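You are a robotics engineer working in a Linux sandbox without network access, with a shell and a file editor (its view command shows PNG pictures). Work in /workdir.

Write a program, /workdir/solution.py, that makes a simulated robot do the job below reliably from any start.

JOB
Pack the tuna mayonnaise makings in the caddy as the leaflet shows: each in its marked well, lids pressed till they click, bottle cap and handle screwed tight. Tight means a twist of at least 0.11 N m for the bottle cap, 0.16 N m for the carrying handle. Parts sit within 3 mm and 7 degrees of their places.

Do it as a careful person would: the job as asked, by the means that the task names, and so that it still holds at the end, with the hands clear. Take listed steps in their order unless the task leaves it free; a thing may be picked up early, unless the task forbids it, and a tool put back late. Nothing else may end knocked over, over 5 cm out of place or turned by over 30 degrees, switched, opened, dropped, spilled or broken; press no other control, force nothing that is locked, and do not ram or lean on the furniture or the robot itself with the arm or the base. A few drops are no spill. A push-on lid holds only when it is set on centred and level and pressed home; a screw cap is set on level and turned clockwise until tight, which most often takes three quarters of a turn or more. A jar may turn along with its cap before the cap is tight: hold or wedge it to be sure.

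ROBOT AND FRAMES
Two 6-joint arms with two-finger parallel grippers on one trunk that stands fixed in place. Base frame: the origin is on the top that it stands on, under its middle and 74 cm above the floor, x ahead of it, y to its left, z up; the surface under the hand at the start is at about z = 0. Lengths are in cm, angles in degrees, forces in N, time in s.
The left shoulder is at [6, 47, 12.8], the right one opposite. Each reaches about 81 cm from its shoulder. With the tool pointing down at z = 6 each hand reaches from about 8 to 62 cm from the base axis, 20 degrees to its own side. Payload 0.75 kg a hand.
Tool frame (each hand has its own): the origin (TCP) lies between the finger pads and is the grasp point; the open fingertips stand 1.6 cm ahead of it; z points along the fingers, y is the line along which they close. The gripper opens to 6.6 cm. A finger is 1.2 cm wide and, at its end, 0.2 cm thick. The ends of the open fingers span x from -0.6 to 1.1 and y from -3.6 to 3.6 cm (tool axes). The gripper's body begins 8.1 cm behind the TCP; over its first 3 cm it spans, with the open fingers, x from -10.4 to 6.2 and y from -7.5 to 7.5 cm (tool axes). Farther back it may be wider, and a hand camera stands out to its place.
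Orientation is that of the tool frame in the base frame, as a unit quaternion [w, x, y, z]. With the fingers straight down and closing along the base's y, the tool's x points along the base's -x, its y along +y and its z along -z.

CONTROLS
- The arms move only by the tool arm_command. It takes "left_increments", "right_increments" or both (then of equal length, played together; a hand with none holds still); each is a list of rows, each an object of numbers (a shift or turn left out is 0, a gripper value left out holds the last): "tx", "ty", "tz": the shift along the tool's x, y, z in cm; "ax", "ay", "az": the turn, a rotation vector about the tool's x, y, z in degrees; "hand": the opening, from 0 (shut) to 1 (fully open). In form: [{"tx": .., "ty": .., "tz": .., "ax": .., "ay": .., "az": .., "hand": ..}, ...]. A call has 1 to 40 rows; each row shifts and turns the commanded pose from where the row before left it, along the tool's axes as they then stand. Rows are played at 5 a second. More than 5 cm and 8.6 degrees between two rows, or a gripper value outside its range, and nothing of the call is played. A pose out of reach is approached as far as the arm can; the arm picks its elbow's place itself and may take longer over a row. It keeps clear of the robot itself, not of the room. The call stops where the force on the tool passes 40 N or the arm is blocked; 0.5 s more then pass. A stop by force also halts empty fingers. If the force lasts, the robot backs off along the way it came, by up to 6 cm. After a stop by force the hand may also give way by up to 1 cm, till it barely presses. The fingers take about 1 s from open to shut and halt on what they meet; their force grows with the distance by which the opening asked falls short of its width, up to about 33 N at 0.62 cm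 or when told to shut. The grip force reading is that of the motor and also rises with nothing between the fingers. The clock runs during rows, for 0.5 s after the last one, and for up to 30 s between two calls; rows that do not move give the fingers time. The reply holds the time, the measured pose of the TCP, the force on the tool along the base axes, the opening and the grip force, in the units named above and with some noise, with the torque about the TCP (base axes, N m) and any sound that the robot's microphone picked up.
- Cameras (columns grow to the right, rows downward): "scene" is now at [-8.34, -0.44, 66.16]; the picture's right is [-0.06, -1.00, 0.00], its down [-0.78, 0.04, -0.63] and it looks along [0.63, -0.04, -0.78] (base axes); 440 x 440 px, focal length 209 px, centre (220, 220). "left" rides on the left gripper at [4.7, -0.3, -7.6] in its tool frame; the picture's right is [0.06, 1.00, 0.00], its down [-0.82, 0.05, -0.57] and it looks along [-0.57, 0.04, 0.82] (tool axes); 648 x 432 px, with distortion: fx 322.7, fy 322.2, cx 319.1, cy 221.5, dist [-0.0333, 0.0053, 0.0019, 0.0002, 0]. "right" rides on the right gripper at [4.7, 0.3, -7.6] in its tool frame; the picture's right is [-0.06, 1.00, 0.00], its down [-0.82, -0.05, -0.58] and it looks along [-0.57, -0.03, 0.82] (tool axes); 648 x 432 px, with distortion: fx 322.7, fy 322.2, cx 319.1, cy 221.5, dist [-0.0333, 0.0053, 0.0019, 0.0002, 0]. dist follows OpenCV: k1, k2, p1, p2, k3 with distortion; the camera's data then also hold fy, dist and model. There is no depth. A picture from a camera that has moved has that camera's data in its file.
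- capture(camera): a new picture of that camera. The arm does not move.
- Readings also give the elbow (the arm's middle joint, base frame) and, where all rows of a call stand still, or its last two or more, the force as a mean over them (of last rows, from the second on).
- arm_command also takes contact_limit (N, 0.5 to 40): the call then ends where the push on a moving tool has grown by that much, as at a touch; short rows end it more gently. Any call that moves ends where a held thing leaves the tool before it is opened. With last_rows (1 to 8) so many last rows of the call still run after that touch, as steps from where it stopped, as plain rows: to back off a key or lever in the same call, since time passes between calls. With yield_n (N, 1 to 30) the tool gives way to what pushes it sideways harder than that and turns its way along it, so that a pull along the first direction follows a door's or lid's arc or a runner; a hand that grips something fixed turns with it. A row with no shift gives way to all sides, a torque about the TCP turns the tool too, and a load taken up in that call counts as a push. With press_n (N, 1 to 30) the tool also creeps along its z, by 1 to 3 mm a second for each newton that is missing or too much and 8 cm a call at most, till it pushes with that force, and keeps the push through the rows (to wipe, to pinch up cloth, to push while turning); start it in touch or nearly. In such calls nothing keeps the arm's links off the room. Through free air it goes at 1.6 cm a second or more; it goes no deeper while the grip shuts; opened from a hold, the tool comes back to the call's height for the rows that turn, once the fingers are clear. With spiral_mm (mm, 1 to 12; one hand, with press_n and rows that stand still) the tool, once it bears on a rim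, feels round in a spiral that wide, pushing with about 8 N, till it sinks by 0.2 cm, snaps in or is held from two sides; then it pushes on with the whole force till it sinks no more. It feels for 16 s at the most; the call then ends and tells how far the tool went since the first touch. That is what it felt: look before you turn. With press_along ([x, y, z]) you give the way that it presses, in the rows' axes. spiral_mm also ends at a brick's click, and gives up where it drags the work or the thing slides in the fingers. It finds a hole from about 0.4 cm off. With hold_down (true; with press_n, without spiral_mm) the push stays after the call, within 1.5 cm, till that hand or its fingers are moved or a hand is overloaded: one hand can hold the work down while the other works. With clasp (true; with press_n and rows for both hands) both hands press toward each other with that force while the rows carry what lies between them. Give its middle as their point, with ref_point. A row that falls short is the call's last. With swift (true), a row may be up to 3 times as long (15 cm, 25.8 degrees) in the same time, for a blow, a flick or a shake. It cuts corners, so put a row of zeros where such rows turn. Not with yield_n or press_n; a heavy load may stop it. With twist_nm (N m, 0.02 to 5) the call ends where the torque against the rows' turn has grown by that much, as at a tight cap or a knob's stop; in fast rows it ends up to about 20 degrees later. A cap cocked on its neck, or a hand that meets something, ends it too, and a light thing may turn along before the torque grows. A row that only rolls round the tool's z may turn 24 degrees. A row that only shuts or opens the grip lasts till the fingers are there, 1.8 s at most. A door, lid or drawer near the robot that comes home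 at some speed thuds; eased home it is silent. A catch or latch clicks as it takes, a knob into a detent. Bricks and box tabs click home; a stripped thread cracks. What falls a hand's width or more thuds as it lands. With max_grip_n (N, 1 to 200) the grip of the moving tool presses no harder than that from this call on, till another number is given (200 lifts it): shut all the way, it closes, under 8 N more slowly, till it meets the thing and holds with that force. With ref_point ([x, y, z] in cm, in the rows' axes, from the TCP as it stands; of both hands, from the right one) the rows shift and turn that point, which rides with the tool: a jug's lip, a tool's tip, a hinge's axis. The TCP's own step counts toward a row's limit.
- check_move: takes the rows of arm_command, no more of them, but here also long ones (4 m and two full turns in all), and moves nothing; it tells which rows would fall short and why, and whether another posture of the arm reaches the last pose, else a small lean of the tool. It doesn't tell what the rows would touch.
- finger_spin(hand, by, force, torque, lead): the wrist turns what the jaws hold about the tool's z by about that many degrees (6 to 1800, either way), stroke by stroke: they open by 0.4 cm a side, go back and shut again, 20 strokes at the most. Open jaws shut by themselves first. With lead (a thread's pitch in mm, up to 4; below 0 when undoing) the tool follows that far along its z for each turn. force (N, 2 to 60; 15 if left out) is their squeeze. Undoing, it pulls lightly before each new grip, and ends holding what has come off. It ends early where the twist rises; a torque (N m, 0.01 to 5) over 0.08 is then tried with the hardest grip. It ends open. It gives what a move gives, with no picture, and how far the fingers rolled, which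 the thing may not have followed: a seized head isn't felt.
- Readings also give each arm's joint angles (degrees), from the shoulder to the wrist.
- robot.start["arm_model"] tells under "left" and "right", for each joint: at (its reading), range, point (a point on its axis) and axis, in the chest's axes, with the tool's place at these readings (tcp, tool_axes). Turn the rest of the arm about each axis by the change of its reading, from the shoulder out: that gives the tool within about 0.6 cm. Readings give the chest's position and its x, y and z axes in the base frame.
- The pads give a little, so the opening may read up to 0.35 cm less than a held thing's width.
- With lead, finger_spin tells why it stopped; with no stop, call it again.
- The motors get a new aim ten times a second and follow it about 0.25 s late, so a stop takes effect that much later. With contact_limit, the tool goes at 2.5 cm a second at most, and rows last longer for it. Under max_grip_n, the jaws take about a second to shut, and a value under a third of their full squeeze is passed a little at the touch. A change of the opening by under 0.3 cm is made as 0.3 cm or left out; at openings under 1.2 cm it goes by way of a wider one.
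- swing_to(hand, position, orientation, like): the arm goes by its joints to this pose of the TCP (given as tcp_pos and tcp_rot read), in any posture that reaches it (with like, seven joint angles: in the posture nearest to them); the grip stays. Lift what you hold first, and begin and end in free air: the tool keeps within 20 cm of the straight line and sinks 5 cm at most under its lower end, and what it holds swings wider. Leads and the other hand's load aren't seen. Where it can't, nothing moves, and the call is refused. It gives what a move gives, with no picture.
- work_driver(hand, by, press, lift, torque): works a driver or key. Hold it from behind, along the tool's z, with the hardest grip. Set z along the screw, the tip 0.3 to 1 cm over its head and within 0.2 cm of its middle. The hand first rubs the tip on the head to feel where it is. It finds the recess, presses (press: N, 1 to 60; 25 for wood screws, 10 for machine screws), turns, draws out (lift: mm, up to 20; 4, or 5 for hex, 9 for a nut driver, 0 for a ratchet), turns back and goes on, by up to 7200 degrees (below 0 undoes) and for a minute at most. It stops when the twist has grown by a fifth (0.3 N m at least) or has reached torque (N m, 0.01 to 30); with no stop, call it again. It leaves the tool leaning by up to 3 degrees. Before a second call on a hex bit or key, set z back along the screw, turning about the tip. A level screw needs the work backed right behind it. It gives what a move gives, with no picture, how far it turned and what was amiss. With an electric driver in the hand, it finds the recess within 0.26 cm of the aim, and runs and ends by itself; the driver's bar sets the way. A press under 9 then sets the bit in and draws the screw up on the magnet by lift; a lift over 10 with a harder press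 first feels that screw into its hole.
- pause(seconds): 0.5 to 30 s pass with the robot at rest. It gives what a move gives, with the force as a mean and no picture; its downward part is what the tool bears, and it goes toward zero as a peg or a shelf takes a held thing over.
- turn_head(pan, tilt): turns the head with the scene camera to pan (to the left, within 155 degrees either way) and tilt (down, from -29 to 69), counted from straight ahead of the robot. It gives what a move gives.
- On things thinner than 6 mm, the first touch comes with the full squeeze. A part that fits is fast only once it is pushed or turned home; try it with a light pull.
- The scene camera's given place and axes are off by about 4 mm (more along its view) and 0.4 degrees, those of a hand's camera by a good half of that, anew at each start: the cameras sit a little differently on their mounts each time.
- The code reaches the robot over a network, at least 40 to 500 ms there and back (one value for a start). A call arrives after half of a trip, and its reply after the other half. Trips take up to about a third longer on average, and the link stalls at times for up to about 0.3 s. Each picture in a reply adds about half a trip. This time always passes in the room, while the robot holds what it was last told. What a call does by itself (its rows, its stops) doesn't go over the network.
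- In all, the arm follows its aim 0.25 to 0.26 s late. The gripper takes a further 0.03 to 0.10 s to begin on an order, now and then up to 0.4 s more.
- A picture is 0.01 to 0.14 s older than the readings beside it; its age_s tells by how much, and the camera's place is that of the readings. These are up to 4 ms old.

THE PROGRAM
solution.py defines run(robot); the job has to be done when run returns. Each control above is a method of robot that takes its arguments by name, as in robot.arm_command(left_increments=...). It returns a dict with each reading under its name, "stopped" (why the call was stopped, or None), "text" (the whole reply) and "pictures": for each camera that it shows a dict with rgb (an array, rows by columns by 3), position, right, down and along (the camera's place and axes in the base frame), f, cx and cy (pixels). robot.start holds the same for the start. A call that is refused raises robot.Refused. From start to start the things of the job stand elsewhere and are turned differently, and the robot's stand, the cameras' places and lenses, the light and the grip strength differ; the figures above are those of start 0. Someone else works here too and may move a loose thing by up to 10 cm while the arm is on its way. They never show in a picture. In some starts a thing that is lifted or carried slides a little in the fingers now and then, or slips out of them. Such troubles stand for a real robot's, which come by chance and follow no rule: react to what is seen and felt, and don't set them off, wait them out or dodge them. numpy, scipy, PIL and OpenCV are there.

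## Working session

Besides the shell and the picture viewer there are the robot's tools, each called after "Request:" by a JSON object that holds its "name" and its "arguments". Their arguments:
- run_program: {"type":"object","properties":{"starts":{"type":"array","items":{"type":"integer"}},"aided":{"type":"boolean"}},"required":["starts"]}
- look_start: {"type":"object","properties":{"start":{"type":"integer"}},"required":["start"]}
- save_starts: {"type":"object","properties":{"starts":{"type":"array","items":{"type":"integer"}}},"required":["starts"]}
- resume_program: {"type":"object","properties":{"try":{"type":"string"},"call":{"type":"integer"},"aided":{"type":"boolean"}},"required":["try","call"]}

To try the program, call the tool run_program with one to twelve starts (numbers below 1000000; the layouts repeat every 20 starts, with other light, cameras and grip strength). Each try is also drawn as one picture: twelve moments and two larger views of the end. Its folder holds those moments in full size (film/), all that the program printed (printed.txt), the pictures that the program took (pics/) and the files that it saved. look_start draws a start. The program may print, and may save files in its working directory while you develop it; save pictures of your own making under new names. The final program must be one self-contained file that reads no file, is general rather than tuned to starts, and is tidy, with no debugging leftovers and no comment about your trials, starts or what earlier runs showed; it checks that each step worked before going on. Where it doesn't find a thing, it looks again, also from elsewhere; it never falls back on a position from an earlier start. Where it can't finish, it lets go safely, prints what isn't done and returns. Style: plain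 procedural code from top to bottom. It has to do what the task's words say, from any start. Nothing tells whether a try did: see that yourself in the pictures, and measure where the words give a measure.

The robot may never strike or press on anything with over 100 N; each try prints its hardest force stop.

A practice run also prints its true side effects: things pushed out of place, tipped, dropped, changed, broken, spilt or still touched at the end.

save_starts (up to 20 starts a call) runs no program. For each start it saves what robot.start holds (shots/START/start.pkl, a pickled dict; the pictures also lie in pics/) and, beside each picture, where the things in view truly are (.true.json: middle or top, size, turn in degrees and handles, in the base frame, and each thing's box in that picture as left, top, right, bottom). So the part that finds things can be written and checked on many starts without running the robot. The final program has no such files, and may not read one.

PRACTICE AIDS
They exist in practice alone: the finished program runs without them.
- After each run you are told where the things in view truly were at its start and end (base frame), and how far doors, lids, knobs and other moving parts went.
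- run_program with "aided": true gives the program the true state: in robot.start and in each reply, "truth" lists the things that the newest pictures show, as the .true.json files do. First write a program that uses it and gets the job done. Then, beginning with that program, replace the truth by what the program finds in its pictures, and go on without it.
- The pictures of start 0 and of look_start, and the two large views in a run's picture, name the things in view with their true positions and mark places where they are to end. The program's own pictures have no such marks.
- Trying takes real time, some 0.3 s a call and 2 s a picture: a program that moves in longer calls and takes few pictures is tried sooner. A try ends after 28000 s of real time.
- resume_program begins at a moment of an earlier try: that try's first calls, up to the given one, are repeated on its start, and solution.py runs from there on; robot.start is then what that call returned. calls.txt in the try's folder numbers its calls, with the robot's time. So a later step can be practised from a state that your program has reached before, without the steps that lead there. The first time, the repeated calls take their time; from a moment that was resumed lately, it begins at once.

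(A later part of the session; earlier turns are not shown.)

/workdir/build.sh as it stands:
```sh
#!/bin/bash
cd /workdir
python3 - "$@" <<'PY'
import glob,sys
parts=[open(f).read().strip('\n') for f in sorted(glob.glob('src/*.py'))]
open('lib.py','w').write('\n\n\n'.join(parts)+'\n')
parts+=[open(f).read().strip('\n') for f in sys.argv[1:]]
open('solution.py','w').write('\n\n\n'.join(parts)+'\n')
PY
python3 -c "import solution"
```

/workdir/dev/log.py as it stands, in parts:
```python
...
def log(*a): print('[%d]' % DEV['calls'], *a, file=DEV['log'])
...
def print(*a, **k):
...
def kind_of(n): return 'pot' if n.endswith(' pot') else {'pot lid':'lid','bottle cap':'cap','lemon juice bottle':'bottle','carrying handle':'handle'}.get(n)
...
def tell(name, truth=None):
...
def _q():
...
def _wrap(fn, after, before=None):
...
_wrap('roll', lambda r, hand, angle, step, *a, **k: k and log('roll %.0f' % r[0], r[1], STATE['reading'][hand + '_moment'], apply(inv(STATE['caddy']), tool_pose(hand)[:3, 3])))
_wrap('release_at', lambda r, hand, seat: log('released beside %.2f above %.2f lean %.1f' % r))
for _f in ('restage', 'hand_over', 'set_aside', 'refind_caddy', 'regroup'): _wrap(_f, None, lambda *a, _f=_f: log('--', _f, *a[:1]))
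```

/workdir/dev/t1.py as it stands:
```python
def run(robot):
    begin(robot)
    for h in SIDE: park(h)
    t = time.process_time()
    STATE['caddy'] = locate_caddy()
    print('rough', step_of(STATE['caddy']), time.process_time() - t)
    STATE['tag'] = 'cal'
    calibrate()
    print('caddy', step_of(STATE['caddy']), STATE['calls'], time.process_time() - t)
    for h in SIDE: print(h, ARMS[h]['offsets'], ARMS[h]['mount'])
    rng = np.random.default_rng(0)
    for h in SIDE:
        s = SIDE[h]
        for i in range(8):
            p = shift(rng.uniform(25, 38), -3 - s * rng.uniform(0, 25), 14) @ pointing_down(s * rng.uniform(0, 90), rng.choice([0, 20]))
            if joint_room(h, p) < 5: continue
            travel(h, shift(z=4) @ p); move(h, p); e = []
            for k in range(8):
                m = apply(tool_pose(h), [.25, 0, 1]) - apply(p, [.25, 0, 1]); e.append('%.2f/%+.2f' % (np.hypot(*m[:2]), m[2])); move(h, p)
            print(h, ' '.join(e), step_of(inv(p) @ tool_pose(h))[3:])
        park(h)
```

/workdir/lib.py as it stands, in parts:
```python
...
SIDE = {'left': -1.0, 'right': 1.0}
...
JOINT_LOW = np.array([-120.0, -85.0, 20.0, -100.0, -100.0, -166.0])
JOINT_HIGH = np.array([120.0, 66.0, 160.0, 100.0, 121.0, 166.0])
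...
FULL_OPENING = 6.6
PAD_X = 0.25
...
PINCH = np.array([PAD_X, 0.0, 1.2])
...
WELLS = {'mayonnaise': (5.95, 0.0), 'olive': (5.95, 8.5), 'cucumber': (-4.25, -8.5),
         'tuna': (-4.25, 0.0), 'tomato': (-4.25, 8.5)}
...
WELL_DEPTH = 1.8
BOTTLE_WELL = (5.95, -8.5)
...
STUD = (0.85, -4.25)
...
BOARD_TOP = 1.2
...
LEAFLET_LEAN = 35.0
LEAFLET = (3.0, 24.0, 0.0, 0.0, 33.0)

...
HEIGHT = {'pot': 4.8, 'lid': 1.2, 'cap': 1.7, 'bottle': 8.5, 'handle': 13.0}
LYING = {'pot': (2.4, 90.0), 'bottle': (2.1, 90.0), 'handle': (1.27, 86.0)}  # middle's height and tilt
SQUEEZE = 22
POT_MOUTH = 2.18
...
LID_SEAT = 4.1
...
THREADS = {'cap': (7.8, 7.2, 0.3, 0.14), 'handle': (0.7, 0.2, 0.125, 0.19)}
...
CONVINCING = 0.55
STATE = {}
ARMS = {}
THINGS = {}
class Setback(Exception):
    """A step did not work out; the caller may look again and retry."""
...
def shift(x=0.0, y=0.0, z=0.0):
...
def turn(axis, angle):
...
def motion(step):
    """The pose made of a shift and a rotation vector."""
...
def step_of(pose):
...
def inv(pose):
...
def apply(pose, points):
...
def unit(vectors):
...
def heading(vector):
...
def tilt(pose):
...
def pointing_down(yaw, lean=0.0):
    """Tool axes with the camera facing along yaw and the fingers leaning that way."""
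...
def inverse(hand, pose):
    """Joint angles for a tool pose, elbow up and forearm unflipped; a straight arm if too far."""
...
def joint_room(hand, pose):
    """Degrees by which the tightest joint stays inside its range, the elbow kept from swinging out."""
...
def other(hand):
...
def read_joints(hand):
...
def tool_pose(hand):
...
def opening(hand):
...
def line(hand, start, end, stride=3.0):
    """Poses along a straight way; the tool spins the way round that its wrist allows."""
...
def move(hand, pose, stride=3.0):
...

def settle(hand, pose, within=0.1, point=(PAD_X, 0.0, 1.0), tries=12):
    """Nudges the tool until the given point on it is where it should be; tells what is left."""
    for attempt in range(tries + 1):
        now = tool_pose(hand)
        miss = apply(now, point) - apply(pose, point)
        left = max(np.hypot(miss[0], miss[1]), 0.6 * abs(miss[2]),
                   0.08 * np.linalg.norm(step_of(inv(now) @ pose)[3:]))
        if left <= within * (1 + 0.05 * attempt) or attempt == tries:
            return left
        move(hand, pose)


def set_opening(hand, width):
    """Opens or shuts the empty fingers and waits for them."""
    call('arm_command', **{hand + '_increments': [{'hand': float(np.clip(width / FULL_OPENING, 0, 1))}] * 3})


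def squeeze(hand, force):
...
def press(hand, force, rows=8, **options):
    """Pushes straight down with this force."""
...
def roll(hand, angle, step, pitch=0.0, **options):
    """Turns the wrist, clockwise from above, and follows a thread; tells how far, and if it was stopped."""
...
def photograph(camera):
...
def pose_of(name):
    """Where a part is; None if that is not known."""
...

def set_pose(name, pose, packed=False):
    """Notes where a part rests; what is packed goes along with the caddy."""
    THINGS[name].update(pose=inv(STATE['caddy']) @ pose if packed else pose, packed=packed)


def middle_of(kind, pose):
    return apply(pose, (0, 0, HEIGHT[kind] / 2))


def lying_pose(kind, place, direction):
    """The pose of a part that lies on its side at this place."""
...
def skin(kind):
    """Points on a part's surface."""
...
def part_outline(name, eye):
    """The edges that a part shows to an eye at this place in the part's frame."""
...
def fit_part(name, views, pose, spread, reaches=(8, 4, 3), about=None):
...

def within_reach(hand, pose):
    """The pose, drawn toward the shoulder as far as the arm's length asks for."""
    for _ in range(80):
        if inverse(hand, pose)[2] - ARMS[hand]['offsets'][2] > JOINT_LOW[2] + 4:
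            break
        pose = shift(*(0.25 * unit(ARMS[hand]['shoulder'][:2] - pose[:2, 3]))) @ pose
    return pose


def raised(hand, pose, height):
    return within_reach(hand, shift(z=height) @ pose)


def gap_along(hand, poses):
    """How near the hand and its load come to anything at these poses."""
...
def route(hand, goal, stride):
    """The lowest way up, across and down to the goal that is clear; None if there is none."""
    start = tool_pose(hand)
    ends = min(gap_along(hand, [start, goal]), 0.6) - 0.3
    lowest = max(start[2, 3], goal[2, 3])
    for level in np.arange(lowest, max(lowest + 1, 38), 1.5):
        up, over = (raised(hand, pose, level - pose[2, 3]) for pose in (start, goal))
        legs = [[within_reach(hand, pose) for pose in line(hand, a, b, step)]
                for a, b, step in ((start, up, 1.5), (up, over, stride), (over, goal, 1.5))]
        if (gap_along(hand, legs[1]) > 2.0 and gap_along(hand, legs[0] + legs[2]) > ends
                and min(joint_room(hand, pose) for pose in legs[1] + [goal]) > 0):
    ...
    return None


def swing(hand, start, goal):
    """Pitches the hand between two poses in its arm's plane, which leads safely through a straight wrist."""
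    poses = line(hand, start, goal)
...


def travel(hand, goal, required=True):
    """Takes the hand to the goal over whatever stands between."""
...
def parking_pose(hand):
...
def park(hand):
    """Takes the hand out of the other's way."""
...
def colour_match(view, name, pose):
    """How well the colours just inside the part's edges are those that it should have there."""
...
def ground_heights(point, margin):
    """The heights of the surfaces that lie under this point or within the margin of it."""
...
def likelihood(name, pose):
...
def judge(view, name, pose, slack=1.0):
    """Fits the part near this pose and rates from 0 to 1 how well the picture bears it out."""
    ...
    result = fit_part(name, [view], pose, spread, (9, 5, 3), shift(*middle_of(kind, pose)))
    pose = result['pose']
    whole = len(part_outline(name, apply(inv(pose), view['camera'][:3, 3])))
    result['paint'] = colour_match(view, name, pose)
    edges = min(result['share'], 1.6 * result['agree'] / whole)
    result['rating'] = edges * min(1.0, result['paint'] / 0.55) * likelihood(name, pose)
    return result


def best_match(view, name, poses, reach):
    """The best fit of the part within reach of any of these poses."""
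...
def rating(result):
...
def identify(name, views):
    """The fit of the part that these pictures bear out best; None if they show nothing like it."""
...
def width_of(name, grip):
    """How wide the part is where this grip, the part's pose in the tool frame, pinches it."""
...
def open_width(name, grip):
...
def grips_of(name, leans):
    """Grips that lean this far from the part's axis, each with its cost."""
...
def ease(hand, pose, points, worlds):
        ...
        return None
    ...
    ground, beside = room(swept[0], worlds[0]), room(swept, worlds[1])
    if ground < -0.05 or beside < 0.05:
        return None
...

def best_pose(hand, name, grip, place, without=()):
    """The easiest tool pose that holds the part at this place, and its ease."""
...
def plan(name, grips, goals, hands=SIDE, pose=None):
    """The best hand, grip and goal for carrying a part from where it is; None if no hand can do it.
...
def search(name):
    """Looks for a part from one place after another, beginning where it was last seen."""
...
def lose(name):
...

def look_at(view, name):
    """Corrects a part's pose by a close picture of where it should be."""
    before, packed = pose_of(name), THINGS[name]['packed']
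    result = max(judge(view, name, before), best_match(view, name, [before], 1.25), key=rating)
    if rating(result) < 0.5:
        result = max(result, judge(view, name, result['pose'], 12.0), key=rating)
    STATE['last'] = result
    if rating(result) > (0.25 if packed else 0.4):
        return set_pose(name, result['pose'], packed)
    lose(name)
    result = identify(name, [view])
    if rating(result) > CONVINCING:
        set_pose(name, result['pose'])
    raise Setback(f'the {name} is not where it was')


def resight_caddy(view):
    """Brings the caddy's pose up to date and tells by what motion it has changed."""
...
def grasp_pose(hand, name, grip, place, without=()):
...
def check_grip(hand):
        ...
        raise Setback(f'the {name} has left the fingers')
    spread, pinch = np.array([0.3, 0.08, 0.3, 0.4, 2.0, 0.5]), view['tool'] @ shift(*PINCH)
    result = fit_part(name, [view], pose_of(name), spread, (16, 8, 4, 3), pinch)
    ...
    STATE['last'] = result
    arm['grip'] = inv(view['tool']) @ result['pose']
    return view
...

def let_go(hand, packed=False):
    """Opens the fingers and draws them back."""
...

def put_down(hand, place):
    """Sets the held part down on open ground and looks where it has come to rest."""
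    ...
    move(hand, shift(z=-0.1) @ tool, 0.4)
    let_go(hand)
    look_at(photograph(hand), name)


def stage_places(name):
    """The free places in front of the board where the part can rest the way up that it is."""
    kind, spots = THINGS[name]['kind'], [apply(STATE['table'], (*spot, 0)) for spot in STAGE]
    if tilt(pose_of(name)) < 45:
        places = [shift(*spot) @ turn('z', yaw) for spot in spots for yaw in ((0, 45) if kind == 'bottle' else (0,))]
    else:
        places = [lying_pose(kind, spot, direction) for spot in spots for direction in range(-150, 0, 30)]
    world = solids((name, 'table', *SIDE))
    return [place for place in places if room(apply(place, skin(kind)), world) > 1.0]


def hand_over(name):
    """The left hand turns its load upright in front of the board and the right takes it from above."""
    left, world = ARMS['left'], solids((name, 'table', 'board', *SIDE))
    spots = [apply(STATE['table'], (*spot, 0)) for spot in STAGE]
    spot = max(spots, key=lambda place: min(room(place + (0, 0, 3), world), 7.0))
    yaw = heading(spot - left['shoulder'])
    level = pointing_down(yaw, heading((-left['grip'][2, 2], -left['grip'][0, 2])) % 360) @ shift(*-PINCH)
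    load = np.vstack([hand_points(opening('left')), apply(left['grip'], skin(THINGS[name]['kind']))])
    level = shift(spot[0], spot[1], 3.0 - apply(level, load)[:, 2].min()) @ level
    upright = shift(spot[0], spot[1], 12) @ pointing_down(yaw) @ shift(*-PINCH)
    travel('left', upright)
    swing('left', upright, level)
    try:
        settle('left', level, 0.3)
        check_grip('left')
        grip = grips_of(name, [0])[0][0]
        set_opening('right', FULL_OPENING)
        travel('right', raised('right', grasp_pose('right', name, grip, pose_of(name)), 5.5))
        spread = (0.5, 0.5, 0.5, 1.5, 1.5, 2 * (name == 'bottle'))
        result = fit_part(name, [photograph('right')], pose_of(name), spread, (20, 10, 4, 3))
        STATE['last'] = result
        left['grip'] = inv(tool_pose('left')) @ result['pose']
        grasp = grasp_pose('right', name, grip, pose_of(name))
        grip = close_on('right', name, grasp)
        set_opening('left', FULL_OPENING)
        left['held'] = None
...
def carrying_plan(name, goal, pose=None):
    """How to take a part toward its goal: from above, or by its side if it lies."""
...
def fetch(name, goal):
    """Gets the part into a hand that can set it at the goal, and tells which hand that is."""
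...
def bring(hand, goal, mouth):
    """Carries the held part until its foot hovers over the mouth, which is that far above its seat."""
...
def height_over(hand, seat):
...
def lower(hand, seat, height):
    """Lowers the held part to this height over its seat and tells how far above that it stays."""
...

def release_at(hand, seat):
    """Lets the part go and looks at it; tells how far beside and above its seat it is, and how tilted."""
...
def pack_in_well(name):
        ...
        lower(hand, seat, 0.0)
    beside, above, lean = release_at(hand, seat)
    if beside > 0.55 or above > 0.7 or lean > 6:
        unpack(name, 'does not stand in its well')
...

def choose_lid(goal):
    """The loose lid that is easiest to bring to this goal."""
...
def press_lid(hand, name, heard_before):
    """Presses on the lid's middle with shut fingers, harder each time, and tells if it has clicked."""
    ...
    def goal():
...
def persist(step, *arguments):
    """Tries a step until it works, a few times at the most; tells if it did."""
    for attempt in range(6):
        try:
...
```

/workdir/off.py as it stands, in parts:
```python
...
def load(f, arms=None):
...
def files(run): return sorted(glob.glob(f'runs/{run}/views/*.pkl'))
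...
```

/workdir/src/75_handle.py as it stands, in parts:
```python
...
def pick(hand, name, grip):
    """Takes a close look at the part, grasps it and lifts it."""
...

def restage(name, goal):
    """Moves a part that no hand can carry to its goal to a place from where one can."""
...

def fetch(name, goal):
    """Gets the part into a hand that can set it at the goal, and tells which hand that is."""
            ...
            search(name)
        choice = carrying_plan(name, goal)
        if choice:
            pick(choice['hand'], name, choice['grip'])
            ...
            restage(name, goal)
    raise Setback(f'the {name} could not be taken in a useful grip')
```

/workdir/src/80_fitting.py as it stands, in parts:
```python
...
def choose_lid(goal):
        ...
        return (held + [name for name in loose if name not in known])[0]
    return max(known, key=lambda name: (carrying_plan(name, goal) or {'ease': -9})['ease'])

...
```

View /workdir/v/a.png

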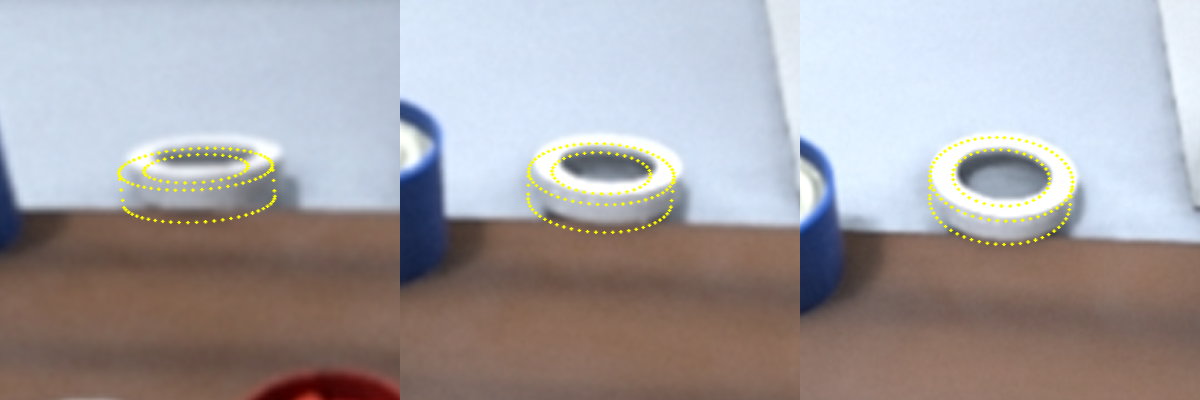

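```bash
cd /workdir && python3 - <<'EOF'
import json,glob
for s in range(20):
    f=glob.glob(f'shots/{s}/pics/*scene*.true.json')[0]; T=json.load(open(f))
    T=T if isinstance(T,list) else T.get('things',T)
    L=[t for t in T if 'leaflet' in t['name']][0]; C=[t for t in T if t['name']=='wooden caddy'][0]
    far=[(t['name'].split()[-2 if t['name'].endswith('pot') else -1][:5],t['centre'],t['tilt']) for t in T if t['centre'][0]>48.5 and 'leaflet' not in t['name']]
    print(s,L['centre'],L['size'],L.get('turn'),L.get('yaw'),C['centre'][1],far)
print(L)
EOF
python3 mont.py v/a.png 2 1 runs/021_start3/film/02_*.png shots/3/pics/000_scene.png
```

```text
0 [63.0, -3.0, 13.3] [42.0, 19.3, 26.5] None -90.0 -3.0 [('bottl', [58.0, 31.2, 2.1], 90)]
1 [63.0, -3.0, 13.3] [42.0, 19.3, 26.5] None -90.0 -3.0 [('cucum', [49.4, 34.0, 3.6], 0), ('bottl', [54.1, 26.6, 4.3], 0), ('lid', [48.8, -32.1, 1.8], 0)]
2 [63.0, -3.0, 13.3] [42.0, 19.3, 26.5] None -90.0 -3.0 []
3 [62.6, -5.8, 13.3] [42.0, 19.3, 26.5] None -91.0 -3.0 [('mayon', [48.9, 31.2, 3.6], 0), ('lid', [53.3, 23.0, 1.2], 14)]
4 [63.0, -3.0, 13.3] [42.0, 19.3, 26.5] None -90.0 -3.0 [('lid', [49.5, -34.7, 1.8], 0), ('lid', [56.0, 24.6, 0.6], 0), ('lid', [48.7, -20.6, 1.8], 0)]
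5 [63.0, -8.0, 13.3] [42.0, 19.3, 26.5] None -90.0 -8.0 [('lid', [50.5, -33.8, 1.8], 0), ('lid', [55.2, 20.2, 0.6], 0), ('cap', [49.5, -20.2, 2.1], 0)]
6 [63.0, -3.0, 13.3] [42.0, 19.3, 26.5] None -90.0 -3.0 [('bottl', [49.1, 2.2, 5.5], 0), ('lid', [48.6, -39.3, 1.8], 0), ('lid', [55.9, 27.5, 0.6], 0)]
7 [63.2, -3.6, 13.3] [42.0, 19.3, 26.5] None -90.0 -3.0 [('bottl', [54.7, 26.6, 4.3], 0), ('lid', [51.3, -33.2, 1.7], 25)]
8 [63.0, -3.0, 13.3] [42.0, 19.3, 26.5] None -90.0 -3.0 []
9 [63.0, -3.0, 13.3] [42.0, 19.3, 26.5] None -90.0 -3.0 [('tomat', [49.8, 33.2, 3.6], 0), ('lid', [48.6, 10.5, 1.8], 0), ('handl', [48.6, -9.3, 2.4], 85)]
10 [63.0, -3.0, 13.3] [42.0, 19.3, 26.5] None -90.0 -3.0 [('olive', [50.2, -37.2, 3.6], 0), ('bottl', [54.0, 28.5, 4.3], 0)]
11 [63.0, -3.0, 13.3] [42.0, 19.3, 26.5] None -90.0 -3.0 [('mayon', [55.0, 25.9, 2.4], 0)]
12 [63.0, -3.0, 13.3] [42.0, 19.3, 26.5] None -90.0 -3.0 [('lid', [51.4, -34.2, 1.7], 25), ('lid', [52.5, 31.5, 1.4], 17)]
13 [63.0, -3.0, 13.3] [42.0, 19.3, 26.5] None -90.0 -3.0 [('lid', [48.6, -35.8, 1.8], 0), ('lid', [55.6, 25.9, 0.6], 0)]
14 [63.0, -3.0, 13.3] [42.0, 19.3, 26.5] None -90.0 -3.0 [('bottl', [57.7, 28.2, 2.1], 90), ('lid', [50.8, -30.1, 1.8], 0), ('handl', [48.8, 7.1, 2.5], 86)]
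15 [63.0, -3.0, 13.3] [42.0, 19.3, 26.5] None -90.0 -3.0 [('bottl', [50.1, 31.8, 5.5], 0)]
16 [63.0, -3.0, 13.3] [42.0, 19.3, 26.5] None -90.0 -3.0 [('bottl', [53.9, 26.6, 4.3], 0), ('handl', [50.1, 12.2, 2.3], 88)]
17 [63.0, -8.0, 13.3] [42.0, 19.3, 26.5] None -90.0 -8.0 []
18 [63.0, -3.0, 13.3] [42.0, 19.3, 26.5] None -90.0 -3.0 []
19 [63.3, -9.5, 13.3] [42.0, 19.3, 26.5] None -90.0 -8.0 [('bottl', [55.2, 25.9, 4.3], 0), ('lid', [48.8, -43.6, 1.8], 0)]
{'name': 'caddy leaflet', 'centre': [63.3, -9.5, 13.3], 'size': [42.0, 19.3, 26.5], 'yaw': -90.0, 'tilt': 0, 'foot_top_z': [0.0, 26.5], 'box': [151, 93, 261, 191]}
```

View /workdir/v/a.png

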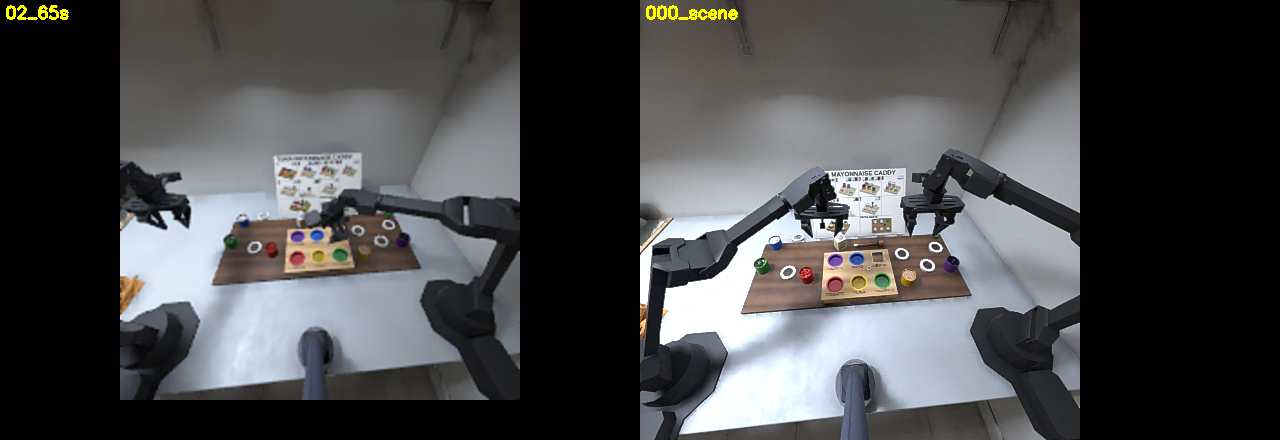

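```bash
cd /workdir && python3 - <<'EOF'
def sub(f, old, new):
    s=open(f).read(); assert s.count(old)==1, (f, old, s.count(old)); open(f,'w').write(s.replace(old,new))
def between(f, a, b, new):
    s=open(f).read(); i=s.index(a); j=s.index(b,i) if b else len(s); open(f,'w').write(s[:i]+new+s[j:])
sub('src/10_head.py','LEAFLET = (3.0, 24.0, 0.0, 0.0, 33.0)','LEAFLET = (3.0, 21.5, 0.0, 0.0, 33.0)')
sub('src/10_head.py','SQUEEZE = 22','SQUEEZE = 30')
with open('src/52_parts.py','a') as f: f.write('''

def confirm(name, view, pose, rivals, spread, about):
    """Fits the part where it should be, unless the picture speaks clearly for one of the rival poses."""
    result = fit_part(name, [view], pose, 0.3 * np.array(spread), (5, 3, 3), about)
    if result['share'] < 0.85:
        rival = max((fit_part(name, [view], start, spread, (14, 8, 4, 3), about) for start in [pose] + rivals),
                    key=lambda trial: trial['share'])
        if rival['share'] > result['share'] + 0.1:
            result = rival
    STATE['last'] = result
    return result
''')
between('src/75_handle.py',"    spread, pinch = np.array([0.3, 0.08","    arm['grip'] = inv(view['tool'])",'''    pose, pinch = pose_of(name), view['tool'] @ shift(*PINCH)
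    slid = [pinch @ shift(z=slide) @ turn('y', lean) @ inv(pinch) @ pose for slide in (0.0, 0.7) for lean in (-14, 0, 14)]
    result = confirm(name, view, pose, slid, (0.3, 0.08, 0.3, 0.4, 2.5, 0.5), pinch)
''')
between('src/30_motion.py',"def settle(","def set_opening",'''def settle(hand, pose, within=0.1, point=(PAD_X, 0.0, 1.0), tries=12):
    """Nudges the tool until the given point on it is where it should be; its height matters least."""
    for attempt in range(tries):
        now = tool_pose(hand)
        miss = apply(now, point) - apply(pose, point)
        slack = np.clip(miss[2], -within, 2 * within)
        left = max(np.hypot(miss[0], miss[1]), 0.6 * abs(miss[2] - slack),
                   0.06 * np.linalg.norm(step_of(inv(now) @ pose)[3:]))
        if left <= within * (1 + 0.08 * attempt):
            return
        move(hand, shift(z=slack) @ pose)


''')
between('src/55_travel.py',"def within_reach(","def raised(",'''def within_reach(hand, pose):
    """The pose, drawn toward the shoulder and leant as far as the arm's length and its wrist ask for."""
    for _ in range(100):
        q, inward = inverse(hand, pose) - ARMS[hand]['offsets'], unit(ARMS[hand]['shoulder'][:2] - pose[:2, 3])
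        if q[2] < JOINT_LOW[2] + 4:
            pose = shift(*(0.25 * inward)) @ pose
        elif q[4] > JOINT_HIGH[4] - 2:
            pose = shift(*pose[:3, 3]) @ motion([0, 0, 0, -inward[1], inward[0], 0]) @ shift(*-pose[:3, 3]) @ pose
        else:
            break
    return pose


''')
between('src/55_travel.py',"    lowest = max(start[2, 3], goal[2, 3])","def swing(",'''    lowest, best = max(start[2, 3], goal[2, 3]), (0.4, None)
    for level in np.arange(lowest, max(lowest + 1, 38), 1.5):
        up, over = (raised(hand, pose, level - pose[2, 3]) for pose in (start, goal))
        legs = [[within_reach(hand, pose) for pose in line(hand, a, b, step)]
                for a, b, step in ((start, up, 1.5), (up, over, stride), (over, goal, 1.5))]
        gap = gap_along(hand, legs[1])
        if (gap > best[0] and gap_along(hand, legs[0] + legs[2]) > ends
                and min(joint_room(hand, pose) for pose in legs[1] + [goal]) > 0):
            best = (gap, sum((leg + leg[-1:] * (len(leg) > 1) for leg in legs), []))
        if best[0] > 2.0:
            break
    return best[1]


''')
between('src/70_plan.py',"    if ground < -0.05 or beside < 0.05:","def best_pose(",'''    if ground < -0.3 or beside < -0.3:
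        return None
    q = inverse(hand, pose)
    return (min(joints / 12, 1) + np.interp(beside, (-0.3, 0.05, 0.5, 1.5), (-4.0, 0.4, 1.5, 2.5)) + min(ground / 0.2, 1)
            - abs(q[3]) / 60 - abs(q[5]) / 400 - max(45 - q[2], 0) / 30)


''')
between('src/45_world.py',"def set_pose(","def middle_of(",'''def set_pose(name, pose, packed=False):
    """Notes where a part rests; what is packed goes along with the caddy."""
    THINGS[name].update(pose=inv(STATE['caddy']) @ pose if packed else pose, packed=packed)


''')
sub('src/65_seek.py',"""    pose = result['pose']
    whole = len(part_outline(name, apply(inv(pose), view['camera'][:3, 3])))
    result['paint'] = colour_match(view, name, pose)
    edges = min(result['share'], 1.6 * result['agree'] / whole)
    result['rating'] = edges * min(1.0, result['paint'] / 0.55) * likelihood(name, pose)
""","""    pose = result['pose']
    whole = len(part_outline(name, apply(inv(pose), view['camera'][:3, 3])))
    edges = min(result['share'], 1.6 * result['agree'] / whole)
    result['rating'] = edges * min(1.0, colour_match(view, name, pose) / 0.55) * likelihood(name, pose)
    sunk = -0.1 - apply(pose, skin(kind))[:, 2].min() + min(ground_heights(middle_of(kind, pose), 3.0))
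    result['pose'] = shift(z=max(sunk, 0.0)) @ pose
""")
EOF
grep -n "def ground_heights" -A8 src/65_seek.py; python3 - <<'EOF'
import sys; sys.path.insert(0,'/workdir')
from lib import *
print(motion([0,0,0,0,-10,0])@pointing_down(0), pointing_down(0,10))
EOF
```

```text
60:def ground_heights(point, margin):
61-    """The heights of the surfaces that lie under this point or within the margin of it."""
62-    on_caddy = (np.abs(apply(inv(STATE['caddy']), point)[:2]) - CADDY_HALF).max()
63-    on_board = (np.abs(apply(inv(STATE['table']), point)[:2] - BOARD_MIDDLE) - BOARD_HALF).max()
64-    surfaces = ((CADDY_TOP, on_caddy < margin), (BOARD_TOP, on_board < margin and on_caddy > -margin),
65-                (0.0, on_board > -margin))
66-    return [height for height, there in surfaces if there]
67-
68-
[[-0.98480775  0.          0.17364818  0.        ]
 [ 0.          1.          0.          0.        ]
 [-0.17364818  0.         -0.98480775  0.        ]
 [ 0.          0.          0.          1.        ]] [[-0.98480775  0.          0.17364818  0.        ]
 [ 0.          1.          0.          0.        ]
 [-0.17364818  0.         -0.98480775  0.        ]
 [ 0.          0.          0.          1.        ]]
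```

```bash
cd /workdir && cat > ed.py <<'EOF'
def sub(f, old, new):
    s=open(f).read(); assert s.count(old)==1, (f, old, s.count(old)); open(f,'w').write(s.replace(old,new))
def between(f, a, b, new):
    s=open(f).read(); i=s.index(a); j=s.index(b,i) if b else len(s); open(f,'w').write(s[:i]+new+s[j:])
EOF
python3 - <<'EOF'
from ed import *
sub('src/65_seek.py',"""    sunk = -0.1 - apply(pose, skin(kind))[:, 2].min() + min(ground_heights(middle_of(kind, pose), 3.0))
    result['pose'] = shift(z=max(sunk, 0.0)) @ pose
""","""    floor = min(ground_heights(middle_of(kind, pose), 3.0) + [BOARD_TOP]) - 0.1
    result['pose'] = shift(z=max(floor - apply(pose, skin(kind))[:, 2].min(), 0.0)) @ pose
""")
between('src/72_look.py',"def look_at(","def resight_caddy(",'''def look_at(view, name):
    """Corrects a loose part's pose by a close picture of where it should be."""
    before = pose_of(name)
    result = max(judge(view, name, before), best_match(view, name, [before], 1.25), key=rating)
    if rating(result) < 0.5:
        result = max(result, judge(view, name, result['pose'], 12.0), key=rating)
    STATE['last'] = result
    if rating(result) > 0.4:
        return set_pose(name, result['pose'])
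    lose(name)
    result = identify(name, [view])
    if rating(result) > CONVINCING:
        set_pose(name, result['pose'])
    raise Setback(f'the {name} is not where it was')


''')
between('src/75_handle.py',"def let_go(","def put_down(",'''def draw_back(hand):
    move(hand, within_reach(hand, tool_pose(hand) @ shift(z=-6)), 1.0)


def let_go(hand):
    """Opens the fingers and draws them back."""
    arm = ARMS[hand]
    name = arm['held']
    set_pose(name, pose_of(name))
    arm['held'] = None
    set_opening(hand, open_width(name, arm['grip']))
    draw_back(hand)


''')
between('src/80_fitting.py',"def release_at(","def choose_lid(",'''def inspect(hand, name, seat):
    """Looks at a part that was put on its seat; tells how far beside and above that it is, and how tilted."""
    view = photograph(hand)
    seat = resight_caddy(view) @ seat
    about = shift(*middle_of(THINGS[name]['kind'], seat))
    askew = [about @ turn('z', way) @ shift(0.5, 0, 0.6) @ turn('y', 20) @ turn('z', -way) @ inv(about) @ seat
             for way in range(0, 360, 45)]
    spread = (0.35, 0.35, 0.15, 2.0, 2.0, 5.0 * (name == 'bottle'))
    result = confirm(name, view, seat, askew + [shift(z=0.6) @ seat, pose_of(name)], spread, about)
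    if result['share'] < 0.3:
        lose(name)
        raise Setback(f'the {name} is not where it was put')
    set_pose(name, result['pose'], THINGS[name]['packed'])
    miss = inv(seat) @ result['pose']
    return np.hypot(miss[0, 3], miss[1, 3]), miss[2, 3], tilt(miss)


def pack_in_well(name):
    """Stands a pot or the bottle in its well."""
    well = shift(*WELLS.get(name, BOTTLE_WELL), -WELL_DEPTH)
    hand = fetch(name, (STATE['caddy'] @ well, ()))
    seat = bring(hand, (STATE['caddy'] @ well, ()), WELL_DEPTH)
    if lower(hand, seat, WELL_DEPTH - 0.8) < 0.3:
        lower(hand, seat, 0.2)
    press(hand, 3)
    if height_over(hand, seat) > 0.5:
        press(hand, 5, spiral_mm=4)
    if height_over(hand, seat) > 0.5:
        raise Setback(f'the {name} does not enter its well')
    let_go(hand)
    beside, above, lean = inspect(hand, name, seat)
    if beside > 0.5 or above > 0.4 or lean > 7:
        raise Setback(f'the {name} does not stand in its well')
    found = inv(well) @ inv(STATE['caddy']) @ pose_of(name)
    offset = np.clip(middle_of(THINGS[name]['kind'], found)[:2], -0.15, 0.15)
    set_pose(name, STATE['caddy'] @ well @ shift(*offset) @ turn('z', heading(found[:2, 0])), packed=True)


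''')
between('src/80_fitting.py',"    beside, above, lean = release_at(hand, seat)\n    if beside > 0.5 or lean > 8",None,'''    let_go(hand)
    beside, above, lean = inspect(hand, name, seat)
    if beside > 0.5 or lean > 8:
        raise Setback(f'the {name} does not lie true on the {pot} pot')
    if not press_lid(hand, name, heard_before):
        raise Setback(f'the {name} did not click on the {pot} pot')
    set_pose(name, pose_of(name), packed=True)


def set_on_thread(name, goal):
    """Sets the cap or the handle on its thread and tells which hand has it."""
    hand = fetch(name, goal)
    seat = bring(hand, goal, 0.8)
    lower(hand, seat, 0.3)
    press(hand, 5)
    if height_over(hand, seat) > 0.35:
        press(hand, 5, spiral_mm=4)
    miss = pose_of(name)[:3, 3] - seat[:3, 3]
    if np.hypot(miss[0], miss[1]) > 0.5 or abs(miss[2]) > 0.4:
        raise Setback(f'the {name} does not sit on its thread')
    set_pose(name, shift(z=miss[2]) @ seat, packed=True)
    ARMS[hand]['held'] = None
    return hand


def return_to(name):
    """Puts open fingers round a part that sits on its thread and tells which hand that is."""
    choice = plan(name, grips_of(name, (0,)), [None])
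    if not choice:
        raise Setback(f'no hand can get at the {name}')
    hand = choice['hand']
    grasp = grasp_pose(hand, name, choice['grip'], pose_of(name))
    park(other(hand))
    set_opening(hand, FULL_OPENING)
    travel(hand, raised(hand, grasp, 3))
    move(hand, grasp, 0.5)
    settle(hand, grasp)
    return hand


def screw_tight(hand, name):
    """Turns the part clockwise in strokes and tells if it has come to hold against the twist."""
    pitch, twist = THREADS[name][2:]
    grip = grips_of(name, (0,))[0][0]
    axis = shift(*pose_of(name)[:2, 3], tool_pose(hand)[2, 3]) @ pointing_down(0)
    turned, resisted = 0.0, False
    while turned < 2400:
        squeeze(hand, 200)
        if opening(hand) < width_of(name, grip) - 0.7:
            return False
        if resisted:
            angle, stopped = roll(hand, 30, 2, pitch, twist_nm=twist)
            turned += angle
            if stopped and angle < 12:
                return True
        angle, resisted = roll(hand, 150 - SIDE[hand] * read_joints(hand)[5], 8, pitch, twist_nm=twist)
        turned += max(angle, 10.0)
        set_opening(hand, open_width(name, grip))
        roll(hand, -150 - SIDE[hand] * read_joints(hand)[5], 22)
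        spin = heading((inv(axis) @ tool_pose(hand))[:2, 0])
        settle(hand, axis @ shift(z=min(pitch * turned / 360, 0.6)) @ turn('z', spin), 0.1, (0, 0, 1))
    return False


def screw_on(name, base):
    """Sets the cap on the bottle, or the handle on the stud, and screws it tight."""
    def at_height(height):
        return (pose_of(base) if base in THINGS else STATE['caddy'] @ shift(*STUD)) @ shift(z=height)

    loose, tight = THREADS[name][:2]
    hand = return_to(name) if THINGS[name]['packed'] else set_on_thread(name, (at_height(loose), (base,)))
    holds = screw_tight(hand, name)
    set_opening(hand, FULL_OPENING)
    draw_back(hand)
    beside, above, lean = inspect(hand, name, at_height(tight))
    if beside > 0.6 or lean > 7 or (above > 0.3 and not holds):
        set_pose(name, pose_of(name))
        raise Setback(f'the {name} has not taken on the {base}')
    if not holds:
        raise Setback(f'the {name} is not tight')
''')
sub('dev/log.py',"_wrap('release_at', lambda r, hand, seat: log('released beside %.2f above %.2f lean %.1f' % r))",
 "_wrap('inspect', lambda r, hand, name, seat: log('inspect', _q(), tell(name), 'beside %.2f above %.2f lean %.1f' % r))")
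sub('dev/log.py',"'refind_caddy', 'regroup')","'refind_caddy', 'regroup', 'return_to')")
sub('src/90_run.py',"range(6)","range(8)")
EOF
grep -n "packed=True\|unpack\|release_at" src/*.py; ./build.sh dev/log.py; cat > d2.py <<'EOF'
from off import *
import pickle,sys,time
# planner feasibility on true layouts
import json
d=pickle.load(open('runs/021_start7/state_70.pkl','rb'))
v=load('runs/021_start7/views/0068.pkl') if 0 else load(files('021_start7')[28])
for h in SIDE: ARMS[h].update(offsets=np.zeros(6),held=None)
import lib
def tp(hand): return parking_pose(hand)
lib.tool_pose=tp
for s in map(int,sys.argv[1:]):
    T={}
    for f in glob.glob(f'shots/{s}/pics/*.true.json'):
        J=json.load(open(f)); J=J if isinstance(J,list) else J['things']
        for t in J: T[(t['name'],round(t['centre'][0]),round(t['centre'][1]))]=t
    cy=[t for t in T.values() if t['name']=='wooden caddy'][0]['centre'][1]
    STATE['caddy']=shift(31.75,cy,4.2); STATE['table']=shift(31.75,cy,0)
    for n in THINGS: THINGS[n].update(pose=None,packed=False)
    k=0
    for t in T.values():
        kind=kind_of(t['name'])
        if not kind: continue
        if kind=='lid': k+=1; name=f'lid {k}'
        elif kind=='pot': name=t['name'].split()[1]
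        else: name=kind
        c=np.array(t['centre'])
        if t['tilt']>45: P=lying_pose(kind,(c[0],c[1],c[2]-LYING[kind][0]),t['yaw']+(t.get('flip',0)))
        else: P=shift(*c)@turn('y',t['tilt'])@turn('z',t['yaw'])@shift(z=-HEIGHT[kind]/2)
        THINGS[name]['pose']=P
    out=[]
    def show(name,goal):
        if pose_of(name) is None: out.append(name[:4]+':?'); return
        c=carrying_plan(name,goal)
        if c: out.append('%s:%s%.0f/%.1f'%(name[:3]+name[4:5]*(name[:3]=='lid'),c['hand'][0],180-tilt(c['grip']),c['ease']))
        else:
            leans = (0, 10, 20, 28, 35, 44) if tilt(pose_of(name)) < 45 else (90, -90, 75, -75, 105, -105, 60, -60, 120, -120)
            c=plan(name,grips_of(name,leans),[(p,()) for p in stage_places(name) if carrying_plan(name,goal,p)])
            out.append('%s:RE-%s'%(name[:4],'%s%.0f/%.1f'%(c['hand'][0],180-tilt(c['grip']),c['ease']) if c else 'NONE'))
    for n,w in WELLS.items():
        g=STATE['caddy']@shift(*w,-WELL_DEPTH); show(n,(g,())); set_pose(n,g,True)
    for pot in ('olive', 'cucumber', 'tomato', 'mayonnaise', 'tuna'):
        g=(pose_of(pot)@shift(z=LID_SEAT),(pot,)); n=choose_lid(g); show(n,g); set_pose(n,g[0],True)
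    g=STATE['caddy']@shift(*BOTTLE_WELL,-WELL_DEPTH); show('bottle',(g,())); set_pose('bottle',g,True)
    show('cap',(g@shift(z=7.8),('bottle',))); set_pose('cap',g@shift(z=7.2),True)
    show('handle',(STATE['caddy']@shift(*STUD,0.7),('stud',)))
    print(s,' '.join(out),flush=True)
EOF
(OMP_NUM_THREADS=1 python3 d2.py 0 1 2 3 4 5 6 7 8 9 > /tmp/a.txt 2>&1 & OMP_NUM_THREADS=1 python3 d2.py 10 11 12 13 14 15 16 17 18 19 > /tmp/b.txt 2>&1; wait; cat /tmp/a.txt /tmp/b.txt)
```

```text
src/80_fitting.py:63:    set_pose(name, STATE['caddy'] @ well @ shift(*offset) @ turn('z', heading(found[:2, 0])), packed=True)
src/80_fitting.py:108:    set_pose(name, pose_of(name), packed=True)
src/80_fitting.py:122:    set_pose(name, shift(z=miss[2]) @ seat, packed=True)
0 may:l10/8.6 oli:r20/8.1 cuc:l20/8.0 tun:r0/8.7 tom:l0/9.0 lid4:l0/9.0 lid2:r0/9.0 lid3:l0/9.0 lid1:r0/8.9 lid5:r0/9.0 bot:l90/8.9 cap:r0/9.0 hand:RE-r90/7.4
1 may:l10/8.5 oli:r20/7.6 cuc:l20/8.2 tun:r0/9.0 tom:l0/9.0 lid4:l0/9.0 lid5:r0/9.0 lid3:l0/9.0 lid2:r0/9.0 lid1:r0/9.0 bot:l35/6.3 cap:r0/9.0 han:l90/7.7
2 may:l10/8.3 oli:r20/8.1 cuc:l20/8.1 tun:r0/9.0 tom:l0/9.0 lid3:l0/9.0 lid2:r0/9.0 lid5:r0/8.6 lid1:r0/8.6 lid4:l10/6.7 bot:l35/6.5 cap:r0/8.9 han:l90/8.8
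3 may:l10/8.6 oli:r20/7.6 cuc:l20/8.0 tun:r0/9.0 tom:l0/9.0 lid3:l0/9.0 lid5:r0/9.0 lid2:r0/8.6 lid1:r0/9.0 lid4:l28/7.5 bot:r28/6.8 cap:? hand:RE-r75/6.6
4 may:l10/8.6 oli:r20/7.6 cuc:l20/7.8 tun:r0/9.0 tom:l0/9.0 lid3:l0/8.8 lid1:r0/9.0 lid2:r0/8.6 lid5:r0/9.0 lid4:l0/8.2 bot:l35/6.8 cap:r0/9.0 han:l75/6.3
5 may:r0/9.0 oli:r0/8.2 cuc:l28/6.9 tun:r0/9.0 tom:l0/9.0 lid3:l0/8.5 lid1:r0/8.9 lid2:r0/8.9 lid5:r0/8.7 lid4:l10/6.5 bott:RE-l0/8.9 cap:r0/8.9 han:l90/8.3
6 may:l10/8.5 oli:r20/7.8 cuc:l20/8.2 tun:r0/8.7 tom:l0/9.0 lid4:l0/9.0 lid1:r0/9.0 lid3:l0/9.0 lid2:r0/9.0 lid5:r0/9.0 bot:l35/6.4 cap:r0/9.0 hand:RE-r90/7.1
7 may:l10/8.6 oli:r20/8.0 cuc:l20/8.0 tun:r0/9.0 tom:l0/9.0 lid3:l0/9.0 lid5:r0/9.0 lid2:r10/8.5 lid1:r0/8.8 lid4:r20/6.2 bot:l35/6.3 cap:r0/9.0 hand:RE-r90/7.2
8 may:l10/8.6 oli:r20/7.6 cuc:l20/8.2 tun:r0/9.0 tom:l0/9.0 lid4:l0/9.0 lid5:r0/9.0 lid3:l0/8.8 lid2:r0/9.0 lid1:r0/9.0 bot:l35/6.3 cap:? hand:RE-r90/7.7
9 may:l10/8.6 oli:r20/7.6 cuc:l20/8.0 tun:r0/9.0 tom:l0/9.0 lid4:l0/8.9 lid5:r0/9.0 lid1:r0/8.5 lid2:r0/8.6 lid3:r20/6.7 bot:l35/6.4 cap:r0/9.0 hand:RE-r75/7.1
10 may:l10/8.4 oli:r20/8.2 cuc:l20/8.2 tun:r0/9.0 tom:l0/9.0 lid3:l0/9.0 lid1:r0/9.0 lid5:r0/8.6 lid2:r0/8.6 lid4:l0/8.4 bot:l35/6.9 cap:r0/9.0 han:l90/8.5
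11 may:l10/8.3 oli:r20/8.0 cuc:l20/7.8 tun:r0/9.0 tom:l0/9.0 lid3:l0/9.0 lid1:r0/9.0 lid4:l0/8.9 lid2:r0/9.0 lid5:r0/8.6 bot:l35/6.5 cap:r0/9.0 han:l105/6.4
12 may:l10/8.6 oli:r20/7.8 cuc:l20/8.0 tun:r0/9.0 tom:l0/9.0 lid3:l0/8.9 lid5:r0/9.0 lid1:r10/8.5 lid2:r0/8.9 lid4:l10/8.1 bot:l35/6.3 cap:r0/9.0 han:l105/3.0
13 may:l10/8.5 oli:r20/7.6 cuc:l20/8.2 tun:r0/8.4 tom:l0/9.0 lid4:l0/8.9 lid5:r0/9.0 lid3:l0/8.8 lid2:r0/9.0 lid1:r0/9.0 bot:l35/6.3 cap:r0/9.0 hand:RE-r90/7.9
14 may:l10/8.6 oli:r20/8.0 cuc:l20/7.9 tun:r0/8.8 tom:l0/9.0 lid3:l0/9.0 lid5:r0/9.0 lid1:r0/8.5 lid2:r0/8.9 lid4:r0/7.9 bot:l90/8.7 cap:r0/9.0 han:l90/8.8
15 may:l20/8.2 oli:r20/8.1 cuc:l20/8.1 tun:r0/8.7 tom:l0/9.0 lid3:l0/9.0 lid5:r0/9.0 lid4:l0/8.9 lid1:r0/8.9 lid2:r0/8.8 bot:l35/6.3 cap:r0/9.0 han:r0/8.0
16 may:l20/8.1 oli:r20/8.1 cuc:l20/7.8 tun:r0/9.0 tom:l0/9.0 lid3:l0/9.0 lid5:r0/9.0 lid4:l0/8.8 lid2:r0/9.0 lid1:r0/9.0 bot:l35/6.3 cap:r0/9.0 han:l90/8.3
17 may:l20/8.2 oli:r0/8.5 cuc:r20/8.1 tun:r0/8.4 tom:l0/9.0 lid3:l0/8.8 lid2:r0/9.0 lid5:r0/9.0 lid1:r0/8.9 lid4:l10/8.3 bot:r10/8.1 cap:r0/8.9 han:l90/8.9
18 may:l10/8.6 oli:r20/7.9 cuc:l20/8.1 tun:r0/8.7 tom:l0/9.0 lid3:l0/9.0 lid5:r0/9.0 lid4:l0/8.6 lid1:r0/9.0 lid2:r0/8.9 bot:l35/6.3 cap:r0/9.0 han:l105/6.7
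19 may:l20/8.2 oli:r0/8.0 cuc:l28/7.0 tun:r0/8.8 tom:l0/9.0 lid3:l0/8.8 lid1:r0/9.0 lid2:r0/8.9 lid5:r0/8.8 lid4:l20/6.9 bott:RE-l0/8.9 cap:r0/9.0 hand:RE-r90/8.7
```

```bash
cd /workdir && python3 - <<'EOF'
from ed import *
between('src/75_handle.py',"def restage(","def fetch(",'''def staging_plan(name, goal):
    """How to move a part to a place from where a hand can carry it to its goal."""
    leans = (0, 10, 20, 28, 35, 44) if tilt(pose_of(name)) < 45 else (90, -90, 75, -75, 105, -105, 60, -60, 120, -120)
    places = [(place, ()) for place in stage_places(name) if comfort(carrying_plan(name, goal, place)) > 6]
    return plan(name, grips_of(name, leans), places)


''')
between('src/75_handle.py',"        choice = carrying_plan(name, goal)\n","    raise Setback(f'the {name} could not be taken",'''        direct = carrying_plan(name, goal)
        staged = staging_plan(name, goal) if comfort(direct) < 5.5 else None
        choice = staged if comfort(staged) > comfort(direct) + 1 else direct
        if not choice:
            raise Setback(f'no hand can get at the {name}')
        pick(choice['hand'], name, choice['grip'])
        if choice is staged:
            put_down(choice['hand'], choice['goal'][0])
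''')
with open('src/70_plan.py','a') as f: f.write('''

def comfort(choice):
    return choice['ease'] if choice else -np.inf
''')
sub('src/80_fitting.py',"(carrying_plan(name, goal) or {'ease': -9})['ease']","comfort(carrying_plan(name, goal))")
sub('dev/log.py',"('restage', 'hand_over'","('put_down', 'hand_over'")
EOF
./build.sh dev/log.py; cat > rep.py <<'EOF'
"""short report of runs: rep.py 025"""
import sys,glob,re
for d in sorted(glob.glob(f'runs/{sys.argv[1]}_start*'),key=lambda d:int(d.split('start')[1])):
    L=open(d+'/log.txt').read().split('\n')
    print('#',d,L[-2][:100], [l for l in L if '== ' in l][-1][-18:])
    for l in L:
        if re.search(r'Setback|LOSE|Not |heard: (?!snap)|STOP(?!.*it sank)|search|Error',l): print('  ',l[:170])
    print('   spirals',sum('spiral' in l for l in L))
EOF
```

```text
(no output)
```

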